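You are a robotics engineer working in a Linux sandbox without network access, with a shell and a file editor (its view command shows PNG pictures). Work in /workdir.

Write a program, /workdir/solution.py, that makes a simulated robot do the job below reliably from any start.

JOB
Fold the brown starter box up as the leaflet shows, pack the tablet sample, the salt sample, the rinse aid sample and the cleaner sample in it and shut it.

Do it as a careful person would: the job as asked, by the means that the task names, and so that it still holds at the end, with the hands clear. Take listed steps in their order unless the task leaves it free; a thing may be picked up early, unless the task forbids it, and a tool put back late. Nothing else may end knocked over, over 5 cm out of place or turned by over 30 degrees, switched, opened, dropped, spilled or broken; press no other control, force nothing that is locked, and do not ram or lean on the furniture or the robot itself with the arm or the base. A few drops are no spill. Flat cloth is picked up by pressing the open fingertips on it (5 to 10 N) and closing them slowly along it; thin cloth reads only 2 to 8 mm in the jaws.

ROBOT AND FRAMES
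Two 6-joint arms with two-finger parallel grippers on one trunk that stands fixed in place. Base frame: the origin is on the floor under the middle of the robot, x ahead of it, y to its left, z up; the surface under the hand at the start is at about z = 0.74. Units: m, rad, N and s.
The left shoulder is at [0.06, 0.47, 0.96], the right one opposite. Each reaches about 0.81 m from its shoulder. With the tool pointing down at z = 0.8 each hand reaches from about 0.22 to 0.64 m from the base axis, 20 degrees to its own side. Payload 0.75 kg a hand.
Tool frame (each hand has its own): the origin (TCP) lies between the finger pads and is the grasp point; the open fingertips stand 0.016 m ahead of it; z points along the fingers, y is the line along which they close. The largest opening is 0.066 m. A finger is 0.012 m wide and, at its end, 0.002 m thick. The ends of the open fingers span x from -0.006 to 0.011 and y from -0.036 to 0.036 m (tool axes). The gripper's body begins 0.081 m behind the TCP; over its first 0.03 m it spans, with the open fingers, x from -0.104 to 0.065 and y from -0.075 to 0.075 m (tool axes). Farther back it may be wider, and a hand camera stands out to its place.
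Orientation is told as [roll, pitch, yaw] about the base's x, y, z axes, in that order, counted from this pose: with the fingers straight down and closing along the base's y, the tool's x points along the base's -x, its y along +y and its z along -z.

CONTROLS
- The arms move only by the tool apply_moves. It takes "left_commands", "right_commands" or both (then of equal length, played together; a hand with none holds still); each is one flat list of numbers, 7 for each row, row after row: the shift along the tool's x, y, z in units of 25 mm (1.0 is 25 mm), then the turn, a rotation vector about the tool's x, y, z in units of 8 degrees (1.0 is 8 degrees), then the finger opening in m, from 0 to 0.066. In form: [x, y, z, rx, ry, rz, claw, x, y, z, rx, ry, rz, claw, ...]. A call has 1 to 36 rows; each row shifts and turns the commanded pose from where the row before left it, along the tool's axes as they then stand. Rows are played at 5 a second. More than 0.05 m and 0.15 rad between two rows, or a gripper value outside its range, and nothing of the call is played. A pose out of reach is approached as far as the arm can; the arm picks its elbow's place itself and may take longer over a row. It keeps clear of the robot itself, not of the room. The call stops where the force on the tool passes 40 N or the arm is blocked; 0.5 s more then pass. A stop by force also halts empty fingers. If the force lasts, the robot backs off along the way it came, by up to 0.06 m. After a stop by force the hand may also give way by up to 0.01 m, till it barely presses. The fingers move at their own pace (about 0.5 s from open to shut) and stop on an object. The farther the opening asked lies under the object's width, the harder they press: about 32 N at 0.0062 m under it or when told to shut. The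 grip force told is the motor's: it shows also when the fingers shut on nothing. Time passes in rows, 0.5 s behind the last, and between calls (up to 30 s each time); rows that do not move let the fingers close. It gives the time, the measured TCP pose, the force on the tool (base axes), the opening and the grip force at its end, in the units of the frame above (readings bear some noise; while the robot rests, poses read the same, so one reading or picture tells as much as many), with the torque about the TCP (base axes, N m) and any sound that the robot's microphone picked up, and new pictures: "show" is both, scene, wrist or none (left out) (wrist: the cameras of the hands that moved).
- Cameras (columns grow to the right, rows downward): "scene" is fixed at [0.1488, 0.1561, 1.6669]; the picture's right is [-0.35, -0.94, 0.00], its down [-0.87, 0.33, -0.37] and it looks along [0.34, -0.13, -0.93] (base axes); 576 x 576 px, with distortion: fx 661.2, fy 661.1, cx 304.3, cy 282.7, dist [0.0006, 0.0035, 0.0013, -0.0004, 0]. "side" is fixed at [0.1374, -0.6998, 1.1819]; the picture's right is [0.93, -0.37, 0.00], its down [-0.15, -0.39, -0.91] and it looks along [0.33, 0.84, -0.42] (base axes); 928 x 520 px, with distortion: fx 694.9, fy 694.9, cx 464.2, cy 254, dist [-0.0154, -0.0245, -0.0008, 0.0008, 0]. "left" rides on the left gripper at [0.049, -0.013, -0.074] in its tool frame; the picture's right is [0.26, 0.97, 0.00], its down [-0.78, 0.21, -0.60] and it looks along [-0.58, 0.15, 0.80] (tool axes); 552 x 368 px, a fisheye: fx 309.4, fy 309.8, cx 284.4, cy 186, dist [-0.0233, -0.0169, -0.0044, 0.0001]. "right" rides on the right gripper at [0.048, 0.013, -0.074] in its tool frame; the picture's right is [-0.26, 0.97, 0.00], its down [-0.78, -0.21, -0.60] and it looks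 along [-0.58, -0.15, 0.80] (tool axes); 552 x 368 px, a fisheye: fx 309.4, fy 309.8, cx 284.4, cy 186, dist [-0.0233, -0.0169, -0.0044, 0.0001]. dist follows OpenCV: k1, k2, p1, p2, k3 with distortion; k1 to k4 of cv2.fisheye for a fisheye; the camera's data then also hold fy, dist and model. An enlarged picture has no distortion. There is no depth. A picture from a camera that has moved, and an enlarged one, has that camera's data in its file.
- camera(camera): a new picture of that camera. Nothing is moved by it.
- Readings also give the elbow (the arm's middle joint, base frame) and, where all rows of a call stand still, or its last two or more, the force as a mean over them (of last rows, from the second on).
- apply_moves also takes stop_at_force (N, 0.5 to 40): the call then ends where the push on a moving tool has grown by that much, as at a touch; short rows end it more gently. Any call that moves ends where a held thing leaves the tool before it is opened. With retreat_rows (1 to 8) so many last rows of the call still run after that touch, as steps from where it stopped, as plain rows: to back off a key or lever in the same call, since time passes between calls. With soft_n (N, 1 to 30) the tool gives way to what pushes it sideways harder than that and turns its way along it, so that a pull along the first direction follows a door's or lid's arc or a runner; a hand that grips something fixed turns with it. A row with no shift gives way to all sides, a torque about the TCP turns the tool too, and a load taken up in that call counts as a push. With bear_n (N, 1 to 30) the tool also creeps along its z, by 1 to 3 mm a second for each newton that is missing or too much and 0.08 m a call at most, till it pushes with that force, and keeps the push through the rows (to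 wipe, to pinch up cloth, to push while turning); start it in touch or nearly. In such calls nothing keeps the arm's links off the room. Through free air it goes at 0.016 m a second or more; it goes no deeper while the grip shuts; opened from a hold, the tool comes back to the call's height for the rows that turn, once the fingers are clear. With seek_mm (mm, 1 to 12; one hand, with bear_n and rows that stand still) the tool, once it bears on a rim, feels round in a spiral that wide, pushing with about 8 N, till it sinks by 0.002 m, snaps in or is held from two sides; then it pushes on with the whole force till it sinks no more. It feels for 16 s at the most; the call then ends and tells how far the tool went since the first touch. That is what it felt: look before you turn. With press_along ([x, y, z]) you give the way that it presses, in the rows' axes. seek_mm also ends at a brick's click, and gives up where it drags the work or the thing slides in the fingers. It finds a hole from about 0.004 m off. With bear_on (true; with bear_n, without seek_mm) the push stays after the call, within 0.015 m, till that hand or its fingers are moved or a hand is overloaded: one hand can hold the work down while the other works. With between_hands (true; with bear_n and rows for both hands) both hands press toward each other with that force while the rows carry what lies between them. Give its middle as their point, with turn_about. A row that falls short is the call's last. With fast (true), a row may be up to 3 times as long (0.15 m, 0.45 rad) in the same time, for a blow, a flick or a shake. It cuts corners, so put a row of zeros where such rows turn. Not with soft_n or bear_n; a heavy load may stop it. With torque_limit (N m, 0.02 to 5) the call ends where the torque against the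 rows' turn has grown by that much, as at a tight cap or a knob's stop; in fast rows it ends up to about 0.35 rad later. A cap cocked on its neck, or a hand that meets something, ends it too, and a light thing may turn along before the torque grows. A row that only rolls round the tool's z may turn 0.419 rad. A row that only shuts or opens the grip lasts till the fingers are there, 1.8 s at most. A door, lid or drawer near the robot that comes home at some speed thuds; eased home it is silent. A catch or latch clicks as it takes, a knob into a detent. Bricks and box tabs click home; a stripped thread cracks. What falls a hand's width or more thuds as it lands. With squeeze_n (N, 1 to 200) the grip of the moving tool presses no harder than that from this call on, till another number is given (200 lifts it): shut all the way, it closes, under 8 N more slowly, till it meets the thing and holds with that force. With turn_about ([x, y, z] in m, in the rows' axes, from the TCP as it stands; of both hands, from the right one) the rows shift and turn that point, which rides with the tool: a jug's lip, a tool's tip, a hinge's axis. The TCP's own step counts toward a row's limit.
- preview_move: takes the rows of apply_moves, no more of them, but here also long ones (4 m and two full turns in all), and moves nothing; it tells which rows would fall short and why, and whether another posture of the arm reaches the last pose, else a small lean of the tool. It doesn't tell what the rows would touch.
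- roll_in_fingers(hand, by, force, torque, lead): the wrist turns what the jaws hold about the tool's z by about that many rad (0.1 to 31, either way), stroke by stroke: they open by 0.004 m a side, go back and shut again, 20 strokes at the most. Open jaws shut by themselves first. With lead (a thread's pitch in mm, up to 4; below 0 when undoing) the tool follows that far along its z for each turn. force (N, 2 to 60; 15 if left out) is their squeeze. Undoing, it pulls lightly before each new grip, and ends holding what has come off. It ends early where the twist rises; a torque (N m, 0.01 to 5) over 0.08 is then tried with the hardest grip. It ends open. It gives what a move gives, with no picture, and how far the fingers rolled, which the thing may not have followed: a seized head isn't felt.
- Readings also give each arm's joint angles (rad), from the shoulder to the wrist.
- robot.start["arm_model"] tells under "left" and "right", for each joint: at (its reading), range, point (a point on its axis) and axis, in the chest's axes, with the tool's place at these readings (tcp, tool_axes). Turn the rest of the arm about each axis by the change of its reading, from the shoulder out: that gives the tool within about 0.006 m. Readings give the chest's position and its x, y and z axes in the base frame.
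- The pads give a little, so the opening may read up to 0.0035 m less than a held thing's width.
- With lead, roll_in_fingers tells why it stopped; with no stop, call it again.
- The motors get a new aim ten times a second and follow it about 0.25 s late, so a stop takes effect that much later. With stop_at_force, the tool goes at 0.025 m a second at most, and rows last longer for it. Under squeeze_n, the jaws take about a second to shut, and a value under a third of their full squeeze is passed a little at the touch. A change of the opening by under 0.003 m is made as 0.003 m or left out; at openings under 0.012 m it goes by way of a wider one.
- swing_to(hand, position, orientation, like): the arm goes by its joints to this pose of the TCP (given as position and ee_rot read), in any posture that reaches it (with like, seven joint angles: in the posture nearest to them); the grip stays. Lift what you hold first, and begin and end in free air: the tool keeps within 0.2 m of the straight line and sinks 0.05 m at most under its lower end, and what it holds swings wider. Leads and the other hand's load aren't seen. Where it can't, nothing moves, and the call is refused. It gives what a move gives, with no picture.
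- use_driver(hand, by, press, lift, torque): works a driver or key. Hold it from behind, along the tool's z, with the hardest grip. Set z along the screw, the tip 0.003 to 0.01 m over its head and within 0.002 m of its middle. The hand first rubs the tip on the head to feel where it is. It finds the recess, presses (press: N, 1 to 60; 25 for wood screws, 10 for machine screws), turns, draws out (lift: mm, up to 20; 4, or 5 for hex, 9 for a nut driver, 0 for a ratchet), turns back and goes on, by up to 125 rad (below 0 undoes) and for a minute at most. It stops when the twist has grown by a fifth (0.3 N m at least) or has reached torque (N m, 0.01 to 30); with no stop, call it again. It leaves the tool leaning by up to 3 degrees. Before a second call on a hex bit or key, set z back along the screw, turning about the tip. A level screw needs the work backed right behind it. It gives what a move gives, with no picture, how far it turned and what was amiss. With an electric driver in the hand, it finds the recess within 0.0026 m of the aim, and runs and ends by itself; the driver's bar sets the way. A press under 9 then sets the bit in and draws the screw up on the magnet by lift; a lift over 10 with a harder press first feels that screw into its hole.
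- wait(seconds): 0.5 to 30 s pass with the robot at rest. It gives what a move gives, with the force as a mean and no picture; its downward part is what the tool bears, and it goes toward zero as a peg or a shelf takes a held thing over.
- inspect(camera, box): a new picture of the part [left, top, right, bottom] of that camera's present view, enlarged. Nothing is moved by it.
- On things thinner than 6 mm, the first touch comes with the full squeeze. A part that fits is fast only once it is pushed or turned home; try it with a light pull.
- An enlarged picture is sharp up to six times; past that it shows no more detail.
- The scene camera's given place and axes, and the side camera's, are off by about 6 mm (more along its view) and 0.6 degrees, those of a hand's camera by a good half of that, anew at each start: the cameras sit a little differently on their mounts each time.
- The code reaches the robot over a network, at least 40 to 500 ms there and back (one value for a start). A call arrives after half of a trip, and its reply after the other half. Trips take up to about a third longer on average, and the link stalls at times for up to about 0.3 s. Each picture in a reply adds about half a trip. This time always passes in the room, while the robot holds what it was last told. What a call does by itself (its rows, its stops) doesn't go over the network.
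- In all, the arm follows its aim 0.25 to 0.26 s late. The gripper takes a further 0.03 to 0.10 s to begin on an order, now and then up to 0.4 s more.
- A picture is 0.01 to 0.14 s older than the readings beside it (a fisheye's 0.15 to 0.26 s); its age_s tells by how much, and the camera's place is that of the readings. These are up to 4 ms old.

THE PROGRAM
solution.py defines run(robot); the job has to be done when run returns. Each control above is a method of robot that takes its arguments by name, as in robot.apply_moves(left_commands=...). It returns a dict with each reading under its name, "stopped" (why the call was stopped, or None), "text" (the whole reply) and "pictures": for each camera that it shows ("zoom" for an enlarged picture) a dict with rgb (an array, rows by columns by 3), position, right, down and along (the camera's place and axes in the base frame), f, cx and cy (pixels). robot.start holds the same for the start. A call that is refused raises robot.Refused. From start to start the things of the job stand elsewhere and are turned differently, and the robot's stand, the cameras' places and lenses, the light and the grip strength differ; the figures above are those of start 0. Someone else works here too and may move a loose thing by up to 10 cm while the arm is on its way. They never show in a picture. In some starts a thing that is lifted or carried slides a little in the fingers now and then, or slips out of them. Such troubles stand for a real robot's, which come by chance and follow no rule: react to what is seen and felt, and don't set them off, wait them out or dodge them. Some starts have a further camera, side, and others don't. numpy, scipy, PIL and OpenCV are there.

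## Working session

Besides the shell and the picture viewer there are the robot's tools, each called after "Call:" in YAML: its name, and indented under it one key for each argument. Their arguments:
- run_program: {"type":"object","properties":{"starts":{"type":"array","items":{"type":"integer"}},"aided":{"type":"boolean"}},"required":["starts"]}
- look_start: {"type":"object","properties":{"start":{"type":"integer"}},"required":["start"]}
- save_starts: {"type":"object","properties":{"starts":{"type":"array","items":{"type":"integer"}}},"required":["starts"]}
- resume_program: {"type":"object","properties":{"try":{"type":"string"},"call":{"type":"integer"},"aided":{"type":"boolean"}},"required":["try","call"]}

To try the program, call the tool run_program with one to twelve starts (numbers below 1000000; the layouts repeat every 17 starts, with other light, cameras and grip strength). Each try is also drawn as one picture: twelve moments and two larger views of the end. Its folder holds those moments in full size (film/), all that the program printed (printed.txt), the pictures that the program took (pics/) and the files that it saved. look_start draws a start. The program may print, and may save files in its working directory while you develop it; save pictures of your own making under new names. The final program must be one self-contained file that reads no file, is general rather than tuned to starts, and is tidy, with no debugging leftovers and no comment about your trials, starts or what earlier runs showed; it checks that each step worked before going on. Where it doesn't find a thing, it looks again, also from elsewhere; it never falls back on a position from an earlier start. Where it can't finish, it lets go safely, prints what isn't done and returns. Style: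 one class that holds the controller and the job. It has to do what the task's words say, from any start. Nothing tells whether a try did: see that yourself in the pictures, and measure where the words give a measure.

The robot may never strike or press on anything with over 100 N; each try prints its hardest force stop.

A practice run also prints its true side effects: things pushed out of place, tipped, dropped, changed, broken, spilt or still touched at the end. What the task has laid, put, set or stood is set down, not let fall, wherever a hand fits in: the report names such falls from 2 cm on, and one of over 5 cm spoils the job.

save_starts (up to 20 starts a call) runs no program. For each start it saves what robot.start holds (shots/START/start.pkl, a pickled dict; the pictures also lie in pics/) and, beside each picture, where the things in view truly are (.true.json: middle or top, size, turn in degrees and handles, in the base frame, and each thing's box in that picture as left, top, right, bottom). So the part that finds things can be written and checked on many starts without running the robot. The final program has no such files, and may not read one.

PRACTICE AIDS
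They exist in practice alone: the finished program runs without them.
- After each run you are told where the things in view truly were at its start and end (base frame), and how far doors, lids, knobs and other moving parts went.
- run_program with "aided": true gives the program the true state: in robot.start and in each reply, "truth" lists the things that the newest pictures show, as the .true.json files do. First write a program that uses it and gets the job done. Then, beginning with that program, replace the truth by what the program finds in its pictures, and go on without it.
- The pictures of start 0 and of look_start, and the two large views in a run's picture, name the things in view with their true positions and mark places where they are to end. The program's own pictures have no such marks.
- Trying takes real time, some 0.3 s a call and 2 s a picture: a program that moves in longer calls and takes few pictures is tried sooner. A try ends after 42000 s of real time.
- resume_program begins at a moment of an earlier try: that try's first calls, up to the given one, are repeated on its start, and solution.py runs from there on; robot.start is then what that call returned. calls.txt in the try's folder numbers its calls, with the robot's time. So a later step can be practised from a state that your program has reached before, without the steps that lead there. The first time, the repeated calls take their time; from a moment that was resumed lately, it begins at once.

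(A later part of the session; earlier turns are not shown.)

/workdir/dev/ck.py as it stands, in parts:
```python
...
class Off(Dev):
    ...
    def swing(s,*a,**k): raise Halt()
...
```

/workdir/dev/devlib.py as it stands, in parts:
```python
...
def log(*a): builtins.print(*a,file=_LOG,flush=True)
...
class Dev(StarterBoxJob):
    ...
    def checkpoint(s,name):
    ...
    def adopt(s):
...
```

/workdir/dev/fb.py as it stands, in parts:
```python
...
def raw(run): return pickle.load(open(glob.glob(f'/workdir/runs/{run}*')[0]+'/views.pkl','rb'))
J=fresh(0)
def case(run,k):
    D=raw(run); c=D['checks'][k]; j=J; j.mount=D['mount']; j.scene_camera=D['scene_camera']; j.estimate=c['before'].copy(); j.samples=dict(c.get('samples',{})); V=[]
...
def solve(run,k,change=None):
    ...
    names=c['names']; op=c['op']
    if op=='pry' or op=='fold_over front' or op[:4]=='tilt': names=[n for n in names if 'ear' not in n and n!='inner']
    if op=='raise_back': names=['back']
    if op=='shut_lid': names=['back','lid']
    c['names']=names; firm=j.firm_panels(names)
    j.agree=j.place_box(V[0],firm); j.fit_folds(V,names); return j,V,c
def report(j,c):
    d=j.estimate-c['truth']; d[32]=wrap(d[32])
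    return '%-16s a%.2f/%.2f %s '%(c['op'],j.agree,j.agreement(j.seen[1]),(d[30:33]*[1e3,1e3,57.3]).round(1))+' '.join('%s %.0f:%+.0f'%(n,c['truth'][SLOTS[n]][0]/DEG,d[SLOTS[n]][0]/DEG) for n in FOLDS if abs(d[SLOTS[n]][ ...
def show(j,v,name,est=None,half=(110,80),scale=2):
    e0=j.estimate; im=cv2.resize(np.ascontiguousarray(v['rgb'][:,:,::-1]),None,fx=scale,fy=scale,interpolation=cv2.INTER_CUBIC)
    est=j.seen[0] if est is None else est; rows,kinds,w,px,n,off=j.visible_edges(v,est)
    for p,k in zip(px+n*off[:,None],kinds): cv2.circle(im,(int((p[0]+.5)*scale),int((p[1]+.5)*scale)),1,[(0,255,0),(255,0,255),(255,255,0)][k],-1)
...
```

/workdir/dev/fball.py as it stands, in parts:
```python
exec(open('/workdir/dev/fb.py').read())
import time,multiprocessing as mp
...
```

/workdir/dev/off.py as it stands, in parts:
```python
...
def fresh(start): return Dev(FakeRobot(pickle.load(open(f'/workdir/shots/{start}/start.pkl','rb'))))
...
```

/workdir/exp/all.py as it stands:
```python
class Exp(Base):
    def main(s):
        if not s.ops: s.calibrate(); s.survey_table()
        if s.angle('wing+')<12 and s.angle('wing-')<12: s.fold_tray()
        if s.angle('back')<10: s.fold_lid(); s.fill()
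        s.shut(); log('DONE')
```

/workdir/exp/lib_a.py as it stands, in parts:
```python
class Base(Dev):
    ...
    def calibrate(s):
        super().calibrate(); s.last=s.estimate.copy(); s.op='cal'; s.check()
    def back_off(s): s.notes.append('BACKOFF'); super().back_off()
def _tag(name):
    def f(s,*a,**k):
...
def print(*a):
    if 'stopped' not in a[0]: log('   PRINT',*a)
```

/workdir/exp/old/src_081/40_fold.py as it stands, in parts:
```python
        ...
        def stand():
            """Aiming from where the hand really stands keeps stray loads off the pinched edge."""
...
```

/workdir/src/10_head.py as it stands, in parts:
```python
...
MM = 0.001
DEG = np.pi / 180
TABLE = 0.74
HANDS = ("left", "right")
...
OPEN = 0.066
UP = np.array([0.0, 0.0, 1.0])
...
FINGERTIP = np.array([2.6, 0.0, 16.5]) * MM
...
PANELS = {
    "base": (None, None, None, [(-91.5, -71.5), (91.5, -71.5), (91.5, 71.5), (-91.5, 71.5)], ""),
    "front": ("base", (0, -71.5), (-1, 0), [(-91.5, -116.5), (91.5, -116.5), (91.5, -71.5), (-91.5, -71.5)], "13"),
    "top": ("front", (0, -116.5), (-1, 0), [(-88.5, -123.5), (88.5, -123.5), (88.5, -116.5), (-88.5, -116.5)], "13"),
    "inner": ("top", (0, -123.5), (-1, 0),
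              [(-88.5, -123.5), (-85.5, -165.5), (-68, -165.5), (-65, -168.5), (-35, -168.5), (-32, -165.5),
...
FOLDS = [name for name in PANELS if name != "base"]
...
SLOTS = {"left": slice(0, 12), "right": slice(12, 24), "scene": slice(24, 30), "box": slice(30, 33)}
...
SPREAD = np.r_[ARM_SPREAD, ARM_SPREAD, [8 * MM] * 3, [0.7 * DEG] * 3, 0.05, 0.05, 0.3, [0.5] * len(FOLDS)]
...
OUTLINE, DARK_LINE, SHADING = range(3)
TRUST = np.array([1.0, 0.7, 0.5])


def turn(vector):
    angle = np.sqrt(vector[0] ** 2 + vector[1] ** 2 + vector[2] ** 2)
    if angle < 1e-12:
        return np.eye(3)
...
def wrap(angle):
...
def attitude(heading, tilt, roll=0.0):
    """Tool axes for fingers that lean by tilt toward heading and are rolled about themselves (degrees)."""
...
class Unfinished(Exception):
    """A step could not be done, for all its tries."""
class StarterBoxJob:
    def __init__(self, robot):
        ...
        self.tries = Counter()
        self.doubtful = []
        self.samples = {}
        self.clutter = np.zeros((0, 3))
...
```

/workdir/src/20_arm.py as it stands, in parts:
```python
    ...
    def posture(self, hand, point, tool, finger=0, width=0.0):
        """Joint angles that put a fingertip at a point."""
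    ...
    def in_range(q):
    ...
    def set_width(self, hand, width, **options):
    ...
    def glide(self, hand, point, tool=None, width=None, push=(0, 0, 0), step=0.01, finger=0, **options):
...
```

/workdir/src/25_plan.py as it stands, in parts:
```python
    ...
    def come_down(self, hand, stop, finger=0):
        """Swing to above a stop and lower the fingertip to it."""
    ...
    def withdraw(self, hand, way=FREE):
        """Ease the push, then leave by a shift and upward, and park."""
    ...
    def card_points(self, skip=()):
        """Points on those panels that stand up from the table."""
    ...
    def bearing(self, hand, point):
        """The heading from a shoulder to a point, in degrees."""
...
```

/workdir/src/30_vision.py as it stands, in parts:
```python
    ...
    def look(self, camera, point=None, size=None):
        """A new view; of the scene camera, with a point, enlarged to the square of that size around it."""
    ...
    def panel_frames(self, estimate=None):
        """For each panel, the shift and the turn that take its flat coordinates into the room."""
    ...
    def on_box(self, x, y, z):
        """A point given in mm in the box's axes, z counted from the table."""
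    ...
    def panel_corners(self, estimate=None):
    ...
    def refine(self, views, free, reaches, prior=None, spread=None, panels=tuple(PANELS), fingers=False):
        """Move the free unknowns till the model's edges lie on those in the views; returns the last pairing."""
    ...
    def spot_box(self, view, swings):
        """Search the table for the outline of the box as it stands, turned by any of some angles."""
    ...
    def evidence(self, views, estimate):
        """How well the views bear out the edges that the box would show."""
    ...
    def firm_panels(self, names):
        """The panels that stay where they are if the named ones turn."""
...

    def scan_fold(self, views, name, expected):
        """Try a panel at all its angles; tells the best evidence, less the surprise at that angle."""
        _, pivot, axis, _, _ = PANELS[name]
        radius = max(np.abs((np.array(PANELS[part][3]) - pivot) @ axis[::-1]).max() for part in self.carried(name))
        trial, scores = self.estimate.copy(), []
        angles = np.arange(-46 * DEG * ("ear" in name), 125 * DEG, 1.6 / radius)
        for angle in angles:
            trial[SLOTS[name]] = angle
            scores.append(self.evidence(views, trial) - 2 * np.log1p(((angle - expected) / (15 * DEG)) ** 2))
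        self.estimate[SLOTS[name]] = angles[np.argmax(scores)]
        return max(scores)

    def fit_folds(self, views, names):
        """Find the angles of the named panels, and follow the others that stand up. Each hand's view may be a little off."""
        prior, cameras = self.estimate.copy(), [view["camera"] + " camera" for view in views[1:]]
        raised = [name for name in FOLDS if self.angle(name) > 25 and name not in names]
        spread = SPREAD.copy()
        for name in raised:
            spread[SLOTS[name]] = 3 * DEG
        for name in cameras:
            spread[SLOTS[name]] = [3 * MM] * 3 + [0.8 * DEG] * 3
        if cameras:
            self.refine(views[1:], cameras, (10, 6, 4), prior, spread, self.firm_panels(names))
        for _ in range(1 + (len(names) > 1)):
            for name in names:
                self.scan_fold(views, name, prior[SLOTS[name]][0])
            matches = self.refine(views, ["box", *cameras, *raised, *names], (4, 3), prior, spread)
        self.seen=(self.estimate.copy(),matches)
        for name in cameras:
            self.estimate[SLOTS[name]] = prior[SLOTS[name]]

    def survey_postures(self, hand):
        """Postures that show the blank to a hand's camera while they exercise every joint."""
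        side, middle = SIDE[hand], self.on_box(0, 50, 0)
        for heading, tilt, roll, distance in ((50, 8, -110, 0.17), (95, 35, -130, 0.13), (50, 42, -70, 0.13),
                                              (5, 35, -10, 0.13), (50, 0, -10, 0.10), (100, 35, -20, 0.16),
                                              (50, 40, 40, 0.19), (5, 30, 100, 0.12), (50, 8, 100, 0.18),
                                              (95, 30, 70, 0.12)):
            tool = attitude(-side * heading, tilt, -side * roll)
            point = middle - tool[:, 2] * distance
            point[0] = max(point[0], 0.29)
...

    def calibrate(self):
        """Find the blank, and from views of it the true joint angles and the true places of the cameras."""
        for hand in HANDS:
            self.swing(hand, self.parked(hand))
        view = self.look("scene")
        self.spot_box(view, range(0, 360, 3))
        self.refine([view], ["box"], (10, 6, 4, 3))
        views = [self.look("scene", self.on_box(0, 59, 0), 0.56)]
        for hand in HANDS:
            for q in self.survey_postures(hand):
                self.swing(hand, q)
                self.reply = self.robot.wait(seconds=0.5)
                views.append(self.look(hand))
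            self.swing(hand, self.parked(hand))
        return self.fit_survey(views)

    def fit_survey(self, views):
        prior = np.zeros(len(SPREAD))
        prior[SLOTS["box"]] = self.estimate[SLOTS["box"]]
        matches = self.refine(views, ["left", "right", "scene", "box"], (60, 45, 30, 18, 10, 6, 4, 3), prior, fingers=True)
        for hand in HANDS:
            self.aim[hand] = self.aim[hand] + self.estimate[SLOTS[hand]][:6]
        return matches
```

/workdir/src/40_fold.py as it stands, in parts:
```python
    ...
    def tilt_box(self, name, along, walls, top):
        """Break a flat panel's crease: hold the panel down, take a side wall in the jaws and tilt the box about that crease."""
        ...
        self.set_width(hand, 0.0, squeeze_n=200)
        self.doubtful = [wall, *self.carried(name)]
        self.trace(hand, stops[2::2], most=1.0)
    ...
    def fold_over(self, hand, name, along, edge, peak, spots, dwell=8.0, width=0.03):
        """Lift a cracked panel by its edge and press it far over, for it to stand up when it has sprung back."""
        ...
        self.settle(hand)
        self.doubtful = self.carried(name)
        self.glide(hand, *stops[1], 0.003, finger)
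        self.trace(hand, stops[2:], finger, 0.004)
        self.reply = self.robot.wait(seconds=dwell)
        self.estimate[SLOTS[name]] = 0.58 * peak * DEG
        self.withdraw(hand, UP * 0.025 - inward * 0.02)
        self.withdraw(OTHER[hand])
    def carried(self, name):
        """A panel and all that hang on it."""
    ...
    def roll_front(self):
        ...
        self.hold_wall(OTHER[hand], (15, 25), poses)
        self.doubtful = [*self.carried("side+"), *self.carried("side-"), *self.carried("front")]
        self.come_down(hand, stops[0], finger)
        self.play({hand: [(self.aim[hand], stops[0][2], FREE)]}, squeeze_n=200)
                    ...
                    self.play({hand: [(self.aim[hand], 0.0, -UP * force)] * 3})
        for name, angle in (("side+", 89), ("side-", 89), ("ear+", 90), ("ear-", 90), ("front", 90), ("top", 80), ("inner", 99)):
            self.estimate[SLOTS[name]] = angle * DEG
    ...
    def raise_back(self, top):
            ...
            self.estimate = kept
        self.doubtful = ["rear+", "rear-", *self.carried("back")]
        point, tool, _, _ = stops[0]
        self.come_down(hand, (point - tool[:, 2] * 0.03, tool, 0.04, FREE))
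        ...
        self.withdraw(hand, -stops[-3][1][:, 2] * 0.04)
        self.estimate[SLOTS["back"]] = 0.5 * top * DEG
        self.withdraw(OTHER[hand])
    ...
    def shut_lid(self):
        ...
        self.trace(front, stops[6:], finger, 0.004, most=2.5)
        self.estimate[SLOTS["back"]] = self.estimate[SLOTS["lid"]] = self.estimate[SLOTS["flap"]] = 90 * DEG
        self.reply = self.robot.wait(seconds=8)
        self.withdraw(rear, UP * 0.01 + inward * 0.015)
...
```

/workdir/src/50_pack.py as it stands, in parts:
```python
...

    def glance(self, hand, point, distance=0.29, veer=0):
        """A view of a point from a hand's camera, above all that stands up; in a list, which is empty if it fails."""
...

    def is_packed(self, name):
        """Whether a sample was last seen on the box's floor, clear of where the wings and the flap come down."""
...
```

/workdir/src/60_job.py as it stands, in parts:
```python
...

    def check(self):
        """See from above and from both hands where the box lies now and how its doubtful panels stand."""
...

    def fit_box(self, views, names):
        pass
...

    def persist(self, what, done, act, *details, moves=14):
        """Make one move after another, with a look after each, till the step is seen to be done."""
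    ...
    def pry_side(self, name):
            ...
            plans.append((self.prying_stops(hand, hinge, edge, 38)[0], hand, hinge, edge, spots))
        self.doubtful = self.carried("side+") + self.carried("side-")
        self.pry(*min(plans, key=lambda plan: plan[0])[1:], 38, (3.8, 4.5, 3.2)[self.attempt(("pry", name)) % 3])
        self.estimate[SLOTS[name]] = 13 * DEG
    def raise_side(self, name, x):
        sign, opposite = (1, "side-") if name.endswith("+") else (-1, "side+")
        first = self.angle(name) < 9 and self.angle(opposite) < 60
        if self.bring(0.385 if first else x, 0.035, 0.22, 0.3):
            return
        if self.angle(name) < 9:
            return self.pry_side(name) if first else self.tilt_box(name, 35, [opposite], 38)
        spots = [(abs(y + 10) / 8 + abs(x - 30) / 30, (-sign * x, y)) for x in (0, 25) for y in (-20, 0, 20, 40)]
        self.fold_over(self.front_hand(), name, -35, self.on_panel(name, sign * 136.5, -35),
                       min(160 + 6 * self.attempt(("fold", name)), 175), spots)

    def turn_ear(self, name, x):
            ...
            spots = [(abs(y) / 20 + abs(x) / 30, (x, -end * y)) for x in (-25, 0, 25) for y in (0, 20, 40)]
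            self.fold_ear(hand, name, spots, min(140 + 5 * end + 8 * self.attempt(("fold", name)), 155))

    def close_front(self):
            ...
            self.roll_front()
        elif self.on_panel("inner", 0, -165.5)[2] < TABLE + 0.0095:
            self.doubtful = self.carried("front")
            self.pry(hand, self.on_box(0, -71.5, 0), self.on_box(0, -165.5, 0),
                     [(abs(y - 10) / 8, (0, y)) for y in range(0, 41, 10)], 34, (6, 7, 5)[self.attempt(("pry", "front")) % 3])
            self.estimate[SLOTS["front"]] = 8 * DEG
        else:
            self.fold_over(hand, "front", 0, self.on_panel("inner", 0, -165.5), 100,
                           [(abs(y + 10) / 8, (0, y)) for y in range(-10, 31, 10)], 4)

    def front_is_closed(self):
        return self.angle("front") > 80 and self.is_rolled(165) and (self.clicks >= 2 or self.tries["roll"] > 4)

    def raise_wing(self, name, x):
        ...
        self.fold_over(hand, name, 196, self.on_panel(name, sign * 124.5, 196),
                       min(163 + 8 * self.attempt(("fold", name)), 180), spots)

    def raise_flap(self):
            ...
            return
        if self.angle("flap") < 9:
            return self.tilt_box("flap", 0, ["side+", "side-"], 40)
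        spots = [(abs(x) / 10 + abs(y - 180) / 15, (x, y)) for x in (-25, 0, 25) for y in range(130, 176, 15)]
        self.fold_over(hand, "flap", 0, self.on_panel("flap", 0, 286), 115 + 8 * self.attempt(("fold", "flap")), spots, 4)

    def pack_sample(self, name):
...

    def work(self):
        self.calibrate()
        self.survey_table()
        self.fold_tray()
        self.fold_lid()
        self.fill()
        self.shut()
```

```bash
cd /workdir; cat > /tmp/ed.py <<'E'
def edit(f,*pairs):
    s=open(f).read()
    for a,b in zip(pairs[::2],pairs[1::2]):
        if isinstance(a,tuple):
            i=s.index(a[0]); k=s.index(a[1],i) if a[1] else len(s); s=s[:i]+b+s[k:]
        else:
            assert s.count(a)==1,(s.count(a),a); s=s.replace(a,b)
    open(f,'w').write(s)
E
cp /tmp/ed.py dev/ed.py; cat > /tmp/e.py <<'E'
exec(open('/workdir/dev/ed.py').read())
edit('src/30_vision.py',
('    def scan_fold','    def survey_postures'),'''    def scan_fold(self, views, name, expected):
        """Set a panel to the angle with the best evidence, less the surprise at that angle."""
        _, pivot, axis, _, _ = PANELS[name]
        radius = max(np.abs((np.array(PANELS[part][3]) - pivot) @ axis[::-1]).max() for part in self.carried(name))
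        lowest, trial = (-46 if name.startswith(("ear", "rear")) else -2) * DEG, self.estimate.copy()
        angles = np.clip(self.estimate[SLOTS[name]] + np.arange(-60, 61) * 1.6 / radius, lowest, 125 * DEG)

        def merit(angle):
            trial[SLOTS[name]] = angle
            return self.evidence(views, trial) - 2 * np.log1p(((angle - expected) / (15 * DEG)) ** 2)

        self.estimate[SLOTS[name]] = max(np.unique(angles), key=merit)

    def fit_folds(self, views, names):
        """Find the angles of the named panels and follow the others that stand up. Each hand's view may be a little off."""
        prior, spread = self.estimate.copy(), SPREAD.copy()
        cameras = [view["camera"] + " camera" for view in views[1:]]
        raised = [name for name in FOLDS if self.angle(name) > 25 and name not in names]
        for name in raised:
            spread[SLOTS[name]] = 3 * DEG
        for name in cameras:
            spread[SLOTS[name]] = [3 * MM] * 3 + [0.8 * DEG] * 3
        if cameras:
            self.refine(views[1:], cameras, (10, 6, 4), prior, spread, self.firm_panels(names))
        aligned, fits = self.estimate, []
        for shape in [{}] + [shape for shape in SHAPES if set(shape) <= set(names)]:
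            self.estimate = aligned.copy()
            for name, angle in shape.items():
                self.estimate[SLOTS[name]] = angle * DEG
            for _ in range(1 + (len(names) > 1)):
                for name in names:
                    self.scan_fold(views, name, prior[SLOTS[name]][0])
                matches = self.refine(views, ["box", *cameras, *raised, *names], (4, 3), prior, spread)
            fits.append((self.evidence(views, self.estimate), self.agreement(matches), self.estimate))
        _, agreement, self.estimate = max(fits, key=lambda fit: fit[0])
        self.note_fit()
        for name in cameras:
            self.estimate[SLOTS[name]] = prior[SLOTS[name]]
        return agreement

    def note_fit(self):
        pass

    def view_box(self):
        card = np.vstack(self.panel_corners())
        middle = (card.min(0) + card.max(0)) / 2
        return self.look("scene", middle, max(0.42, 2 * np.linalg.norm(card - middle, axis=1).max() + 0.07))

    def find_box(self, firm):
        """Look for the box where it is expected, then all over the table, from above and with the hands' cameras.

        Returns a close view from above."""
        expected = self.estimate.copy()
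        for camera in (None, "scene", *HANDS):
            if camera:
                self.estimate = expected.copy()
                for view in [self.look(camera)] if camera == "scene" else self.glance(camera, self.on_box(0, 0, 0), 0.36):
                    self.spot_box(view, range(-90, 91, 3))
            before, view = self.on_box(0, 0, 0), self.view_box()
            agreement = self.place_box(view, firm)
            if np.linalg.norm(self.on_box(0, 0, 0) - before) > 0.03:
                view = self.view_box()
                agreement = self.place_box(view, firm)
            if agreement > 0.4:
                return view
        raise Unfinished("finding the box again")

    def check(self):
        """See from above where the box lies now, and from both hands too how its doubtful panels stand."""
        names, self.doubtful = self.doubtful, []
        views, frames = [self.find_box(self.firm_panels(names))], self.panel_frames()
        centres = [frames[name][0] + frames[name][1] @ self.grids[name].mean(0) for name in names]
        for hand in HANDS if names else ():
            views += self.glance(hand, 0.7 * np.mean(centres, 0) + 0.3 * self.on_box(0, 0, 0), least_tilt=30)
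        self.fit_folds(views, names)

''',
('    def calibrate',None),'''    def calibrate(self):
        """Find the blank, and from views of it the true joint angles and the true places of the cameras."""
        for _ in range(3):
            self.back_off()
            self.set_offsets(np.zeros(len(SPREAD)))
            view, self.shades = self.look("scene"), None
            self.spot_box(view, range(0, 360, 3))
            self.refine([view], ["box"], (10, 6, 4, 3))
            views = [self.look("scene", self.on_box(0, 59, 0), 0.56)]
            for hand in HANDS:
                for q in self.survey_postures(hand):
                    views += self.view_from(hand, q)
                self.back_off()
            prior = np.zeros(len(SPREAD))
            prior[SLOTS["box"]] = self.estimate[SLOTS["box"]]
            matches = self.refine(views, [*HANDS, "scene", "box"], (60, 45, 30, 18, 10, 6, 4, 3), prior, fingers=True)
            fitted, self.estimate = self.estimate, prior
            self.set_offsets(fitted)
            if len(views) > 14 and self.agreement(matches) > 0.8:
                return
        raise Unfinished("finding the blank")

    def set_offsets(self, estimate):
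        """Take on a new estimate; the arms' aims are counted in the true joint angles, so they move with it."""
        for hand in HANDS:
            self.aim[hand] = self.aim[hand] + (estimate - self.estimate)[SLOTS[hand]][:6]
        self.estimate = estimate

    def view_from(self, hand, q):
        """The view of a hand's camera from a posture; in a list, which is empty if the arm does not get there."""
        try:
            self.set_width(hand, OPEN)
            self.swing(hand, q)
        except (Setback, self.robot.Refused):
            return []
        self.reply = self.robot.wait(seconds=0.5)
        return [self.look(hand)]

    def glance(self, hand, point, distance=0.29, least_tilt=20):
        """Views of a point from a hand's camera, above all that stands up."""
        top = self.card_points()[:, 2].max(initial=TABLE + 0.05) + 0.045
        for tilt in [*range(least_tilt, 61, 5), *range(least_tilt, 0, -5)]:
            tool = attitude(self.bearing(hand, point), tilt)
            sight = tool @ [-np.sin(20 * DEG), 0, np.cos(20 * DEG)]
            tip = point - sight * distance + tool @ (FINGERTIP - self.mount[hand][0])
            q = self.posture(hand, tip - sight * max(0, top - tip[2]) / -sight[2], tool)
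            if self.in_range(q) and q[2] > 0.65:
                break
        views = self.view_from(hand, q)
        self.back_off()
        return views
''')
edit('src/50_pack.py',('    def glance','    def is_packed'),'')
edit('src/10_head.py','TRUST = np.array([1.0, 0.7, 0.5])\n','''TRUST = np.array([1.0, 0.7, 0.5])

# Shapes (degrees) from which a chain of panels is fitted: unrolled, sprung back and rolled; open, ajar and shut.
SHAPES = ({"front": 47, "top": 18, "inner": 1}, {"front": 45, "top": 55, "inner": 58}, {"front": 89, "top": 75, "inner": 103},
          {"back": 10, "lid": 14}, {"back": 50, "lid": 35}, {"back": 88, "lid": 92})
''',"        self.doubtful = []\n","        self.last_try = None\n        self.doubtful = []\n")
edit('src/40_fold.py',
'self.doubtful = [wall, *self.carried(name)]','self.doubtful = [wall, name]',
'''        self.doubtful = self.carried(name)
        self.glide(hand, *stops[1]''','''        self.doubtful = [part for part in self.carried(name) if part != "inner"]
        self.glide(hand, *stops[1]''',
'''        self.doubtful = [*self.carried("side+"), *self.carried("side-"), *self.carried("front")]
''','''        self.doubtful = ["side+", "side-", "rear+", "rear-", "front", "top", "inner", "ear+", "ear-"]
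''',
'''        for name, angle in (("side+", 89)''','''        if self.clicks >= 2:
            self.doubtful = ["side+", "side-", "rear+", "rear-"]
        for name, angle in (("side+", 89)''',
'''        self.doubtful = ["rear+", "rear-", *self.carried("back")]
        point, tool''','''        self.doubtful = ["back", "lid"]
        point, tool''',
'''        self.doubtful = ["rear+", "rear-", *self.carried("back")]
        self.come_down(rear''','''        self.doubtful = ["back", "lid"]
        self.come_down(rear''',
'self.estimate[SLOTS["back"]] = 0.5 * top * DEG','self.estimate[SLOTS["back"]], self.estimate[SLOTS["lid"]] = 0.4 * top * DEG, 4 * DEG',
'''        self.estimate[SLOTS["back"]] = self.estimate[SLOTS["lid"]] = self.estimate[SLOTS["flap"]] = 90 * DEG
''','''        for name, angle in (("back", 88), ("lid", 92), ("flap", 86), ("rear+", 89), ("rear-", 89), ("wing+", 92), ("wing-", 92)):
            self.estimate[SLOTS[name]] = angle * DEG
''',
'self.estimate[SLOTS[name]] = 0.58 * peak * DEG\n        self.withdraw(hand, UP','self.estimate[SLOTS[name]] = 0.6 * (peak - 12) * DEG\n        self.withdraw(hand, UP')
edit('src/60_job.py',('    def check','    def persist'),'''    def attempt(self, *what):
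        """How often something has been tried before; it counts as tried once more."""
        self.tries[what] += 1
        self.last_try = what
        return self.tries[what] - 1

    def stayed_down(self, name):
        return self.last_try == ("fold", name) and self.angle(name) < 25

    def lies_flat(self, name):
        """Whether a panel's crease has to be broken, or broken further, before its edge can be lifted."""
        return self.angle(name) < 9 or self.stayed_down(name)

''',
'''self.carried("side+") + self.carried("side-")''','''["side+", "side-"]''',
'self.attempt(("pry", name))','self.attempt("crack", name)',
'''        first = self.angle(name) < 9 and self.angle(opposite) < 60
        if self.bring(0.385 if first else x, 0.035, 0.22, 0.3):
            return
        if self.angle(name) < 9:
            return self.pry_side(name) if first else self.tilt_box(name, 35, [opposite], 38)
''','''        first = self.lies_flat(name) and self.angle(opposite) < 60
        if self.bring(np.clip(self.on_box(0, 0, 0)[0], 0.37, 0.385) if first else x, 0.035, 0.22, 0.3):
            return
        if first:
            return self.pry_side(name)
        if self.lies_flat(name):
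            return self.tilt_box(name, 35, [opposite], min(38 + 4 * self.attempt("crack", name), 48))
''',
'min(160 + 6 * self.attempt(("fold", name)), 175)','min(160 + 6 * self.attempt("fold", name), 175)',
'8 * self.attempt(("fold", name)), 155','8 * self.attempt("fold", name), 155',
'''TABLE + 0.0095:
            self.doubtful = self.carried("front")''','''TABLE + 0.0095 or self.stayed_down("front"):
            self.doubtful = ["front", "top"]''',
'self.attempt(("pry", "front"))','self.attempt("crack", "front")',
'''        else:
            self.fold_over(hand, "front"''','''        else:
            self.attempt("fold", "front")
            self.fold_over(hand, "front"''',
'self.tries["roll"]','self.tries["roll",]',
'''        if self.angle(name) < 9:
            return self.tilt_box(name, 190, ["side-" if sign > 0 else "side+"], 42)''','''        if self.lies_flat(name):
            return self.tilt_box(name, 190, ["side-" if sign > 0 else "side+"], min(42 + 3 * self.attempt("crack", name), 48))''',
'8 * self.attempt(("fold", name)), 180','8 * self.attempt("fold", name), 180',
'''        if self.angle("flap") < 9:
            return self.tilt_box("flap", 0, ["side+", "side-"], 40)''','''        if self.lies_flat("flap"):
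            return self.tilt_box("flap", 0, ["side+", "side-"], min(40 + 3 * self.attempt("crack", "flap"), 46))''',
'115 + 8 * self.attempt(("fold", "flap")), spots, 4)','\n                       min(115 + 8 * self.attempt("fold", "flap"), 135), spots, 4)',
('    def work',None),'''    def work(self):
        stages = [("finding the blank", self.calibrate), ("finding the samples", self.survey_table),
                  ("folding the tray", self.fold_tray), ("folding the lid's wings and flap", self.fold_lid),
                  ("packing the samples", self.fill), ("shutting the box", self.shut)]
        for number, (_, stage) in enumerate(stages):
            try:
                stage()
            except (Unfinished, Setback, self.robot.Refused) as trouble:
                self.back_off()
                print(f"Gave up at {trouble}. Not done: {', '.join(what for what, _ in stages[number:])}.")
                return
        print("The box is folded, packed and shut.")
''')
s=open('src/60_job.py').read().replace('self.on_panel("flap", 0, 286), \n','self.on_panel("flap", 0, 286),\n'); open('src/60_job.py','w').write(s)
edit('exp/lib_a.py',('    def fit_box','    def calibrate'),'''    def note_fit(s): s.fitted=s.estimate.copy()
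    def place_box(s,*a): s.placed=super().place_box(*a); return s.placed
    def fit_folds(s,views,names):
        a=super().fit_folds(views,names); est=s.estimate.copy(); before=s.expected; err=''
        if 'box' in s.robot.T:
            s.adopt(); truth=s.estimate; s.estimate=est; e=est-truth; e[32]=wrap(e[32])
            err=' '.join('%s%+.0f'%(k,e[SLOTS[k]][0]/DEG) for k in names if abs(e[SLOTS[k]][0])>3.5*DEG)
            if np.abs(e[30:33]*[1e3,1e3,100]).max()>2: err+=' %s'%(e[30:33]*[1e3,1e3,57]).round().astype(int).tolist()
            if err: err='ERR '+err
        else: truth=est
        s.checks.append(dict(views=[i for i,v in enumerate(s.views) if any(v['rgb'] is w['rgb'] for w in views)],names=list(names),before=before,truth=truth,est=est,fresh=set(s.robot.recent),op=s.op,samples=dict(s.samples)))
        b=s.estimate[SLOTS['box']]; d=(b-before[SLOTS['box']]); d[2]=wrap(d[2]); far=np.abs(d*[1e3,1e3,100]).max()>4
        log('%2d c%d t%.0f %s'%(s.ops,s.robot.n,s.reply['time'],s.op),'|',' '.join(s.notes),'=>',' '.join('%s%.0f'%(k,s.angle(k)) for k in FOLDS if abs(s.estimate-s.last)[SLOTS[k]]>3*DEG),'@%.0f,%.0f,%.0f'%(b[0]*1e3,b[1]*1e3,b[2]/DEG) if s.op=='drag' or far else '','d%s'%(d*[1e3,1e3,57]).round().astype(int).tolist() if far and s.op!='drag' else '','a%.2f/%.2f'%(s.placed,a) if min(a,s.placed)<.75 else '',err)
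        s.notes=[]; s.op=''
    def check(s):
        s.robot.recent=set(); s.expected=s.estimate.copy(); super().check(); s.last=s.estimate.copy(); s.checkpoint(str(s.ops)); s.ops+=1
''',"    def back_off(s): s.notes.append('BACKOFF'); super().back_off()\n","",
"s.op='cal'; s.check()","s.op='cal'; s.aided='box' in s.robot.T; s.check()",
"    if 'stopped' not in a[0]: log('   PRINT',*a)","    log('   PRINT',a[0][:90])")
edit('dev/fb.py',"    if op=='pry' or","    if 'est' in c: op=''\n    if op=='pry' or","names=['back']\n","names=['back','lid']\n","j.fit_folds(V,names); return","j.agree2=j.fit_folds(V,names); return","j.agreement(j.seen[1])","j.agree2","est=j.seen[0] if","est=j.fitted if","J=fresh(0)\n","Dev.note_fit=lambda s:setattr(s,'fitted',s.estimate.copy())\nJ=fresh(0)\n")
E
python3 /tmp/e.py && cat > /tmp/a.py <<'E'
exec(open('/workdir/dev/fb.py').read())
import time
for r,k in (('104_start5',18),('104_start6',21),('104_start15',35),('104_start4',35),('104_start9',36),('104_start9',19)):
    t=time.time(); j,V,c=solve(r,k); print(r,k,'%.0fs'%(time.time()-t),report(j,c),flush=True)
E
export OMP_NUM_THREADS=1 OPENBLAS_NUM_THREADS=1; python3 /tmp/a.py
```

```text
104_start5 18 42s roll_front       a0.66/0.76 [ 1.3  1.8 -0.4] front 15:+3 top 28:-11 inner 35:+9 back 6:-6
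104_start6 21 50s roll_front       a0.94/0.86 [-1.4 -0.1 -0. ] top 49:+5 inner 55:-5 side+ 86:+7 rear+ 76:-3
104_start15 35 14s raise_back       a0.79/0.76 [-0.6 -0.6 -0.3] back -0:+3 lid 29:-6 flap 53:+9 rear+ 68:+8
104_start4 35 14s raise_back       a0.71/0.80 [-0.6 -0.2  0.4] back 15:-3 lid 14:+4 wing+ 89:+6
104_start9 36 18s shut_lid         a0.61/0.74 [1.6 1.4 0.1] lid 94:-5 flap 86:+4 rear+ 89:-4 rear- 90:-6
104_start9 19 48s roll_front       a0.96/0.85 [1.2 0.3 0.6] top 81:+7 inner 98:-8 ear+ 90:-4 ear- 90:+7
```

```bash
cd /workdir; python3 dev/mk.py exp/all.py; cat dev/brief.py
```

```text
"""brief.py n: one short line per run"""
import sys,glob,re
for d in sorted(glob.glob('/workdir/runs/*'))[-int(sys.argv[1]):]:
    out=[]
    for l in open(d+'/log.txt'):
        m=re.match(r'\s*(\d+) c(\d+) t(\d+) (.*?) \|(.*)=>(.*)',l)
        if m:
            op=m[4].split(); n=op[0] if op else '-'; res=m[6].split(); tgt=op[1] if len(op)>1 else ''
            short={'fold_over':'F','fold_ear':'E','tilt_box':'T','roll_front':'ROLL','drag':'d','pull_sample':'pull','pack':'P'}.get(n,n)
            if n in('fold_over','fold_ear','tilt_box'): r=tgt+''.join(x[len(tgt):] for x in res if x.startswith(tgt))
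            elif n in('pack','pull_sample'): r=tgt[:3]
            elif n in('drag','cal'): r=''
            else: r=','.join(x for x in res if x[0] not in '@d' and x[0].isalpha() and not x.startswith(('ear','rear')))
            cost=' '.join(re.findall(r'\b[lr]\d\d+(?:\[[^\]]*\])?',m[5])).replace(' ','')
            out.append(f'{m[1]}{short}:{r}'.rstrip(':')+(f'({cost})' if cost else '')+(' BACK' if 'BACKOFF' in m[5] else ''))
        elif 'STOP' in l: out.append('STOP'+('(left)' if 'left the' in l else ''))
        elif 'TEXT' in l:
            x='click' if 'click' in l else 'body' if 'body' in l else 'reach' if 'reach' in l else l.split(None,3)[3][:30].strip()
            if out[-1:]!=[x]: out.append(x)
        else: out.append(l.strip()[:110])
    print(d.split('/')[-1],' '.join(out))
```

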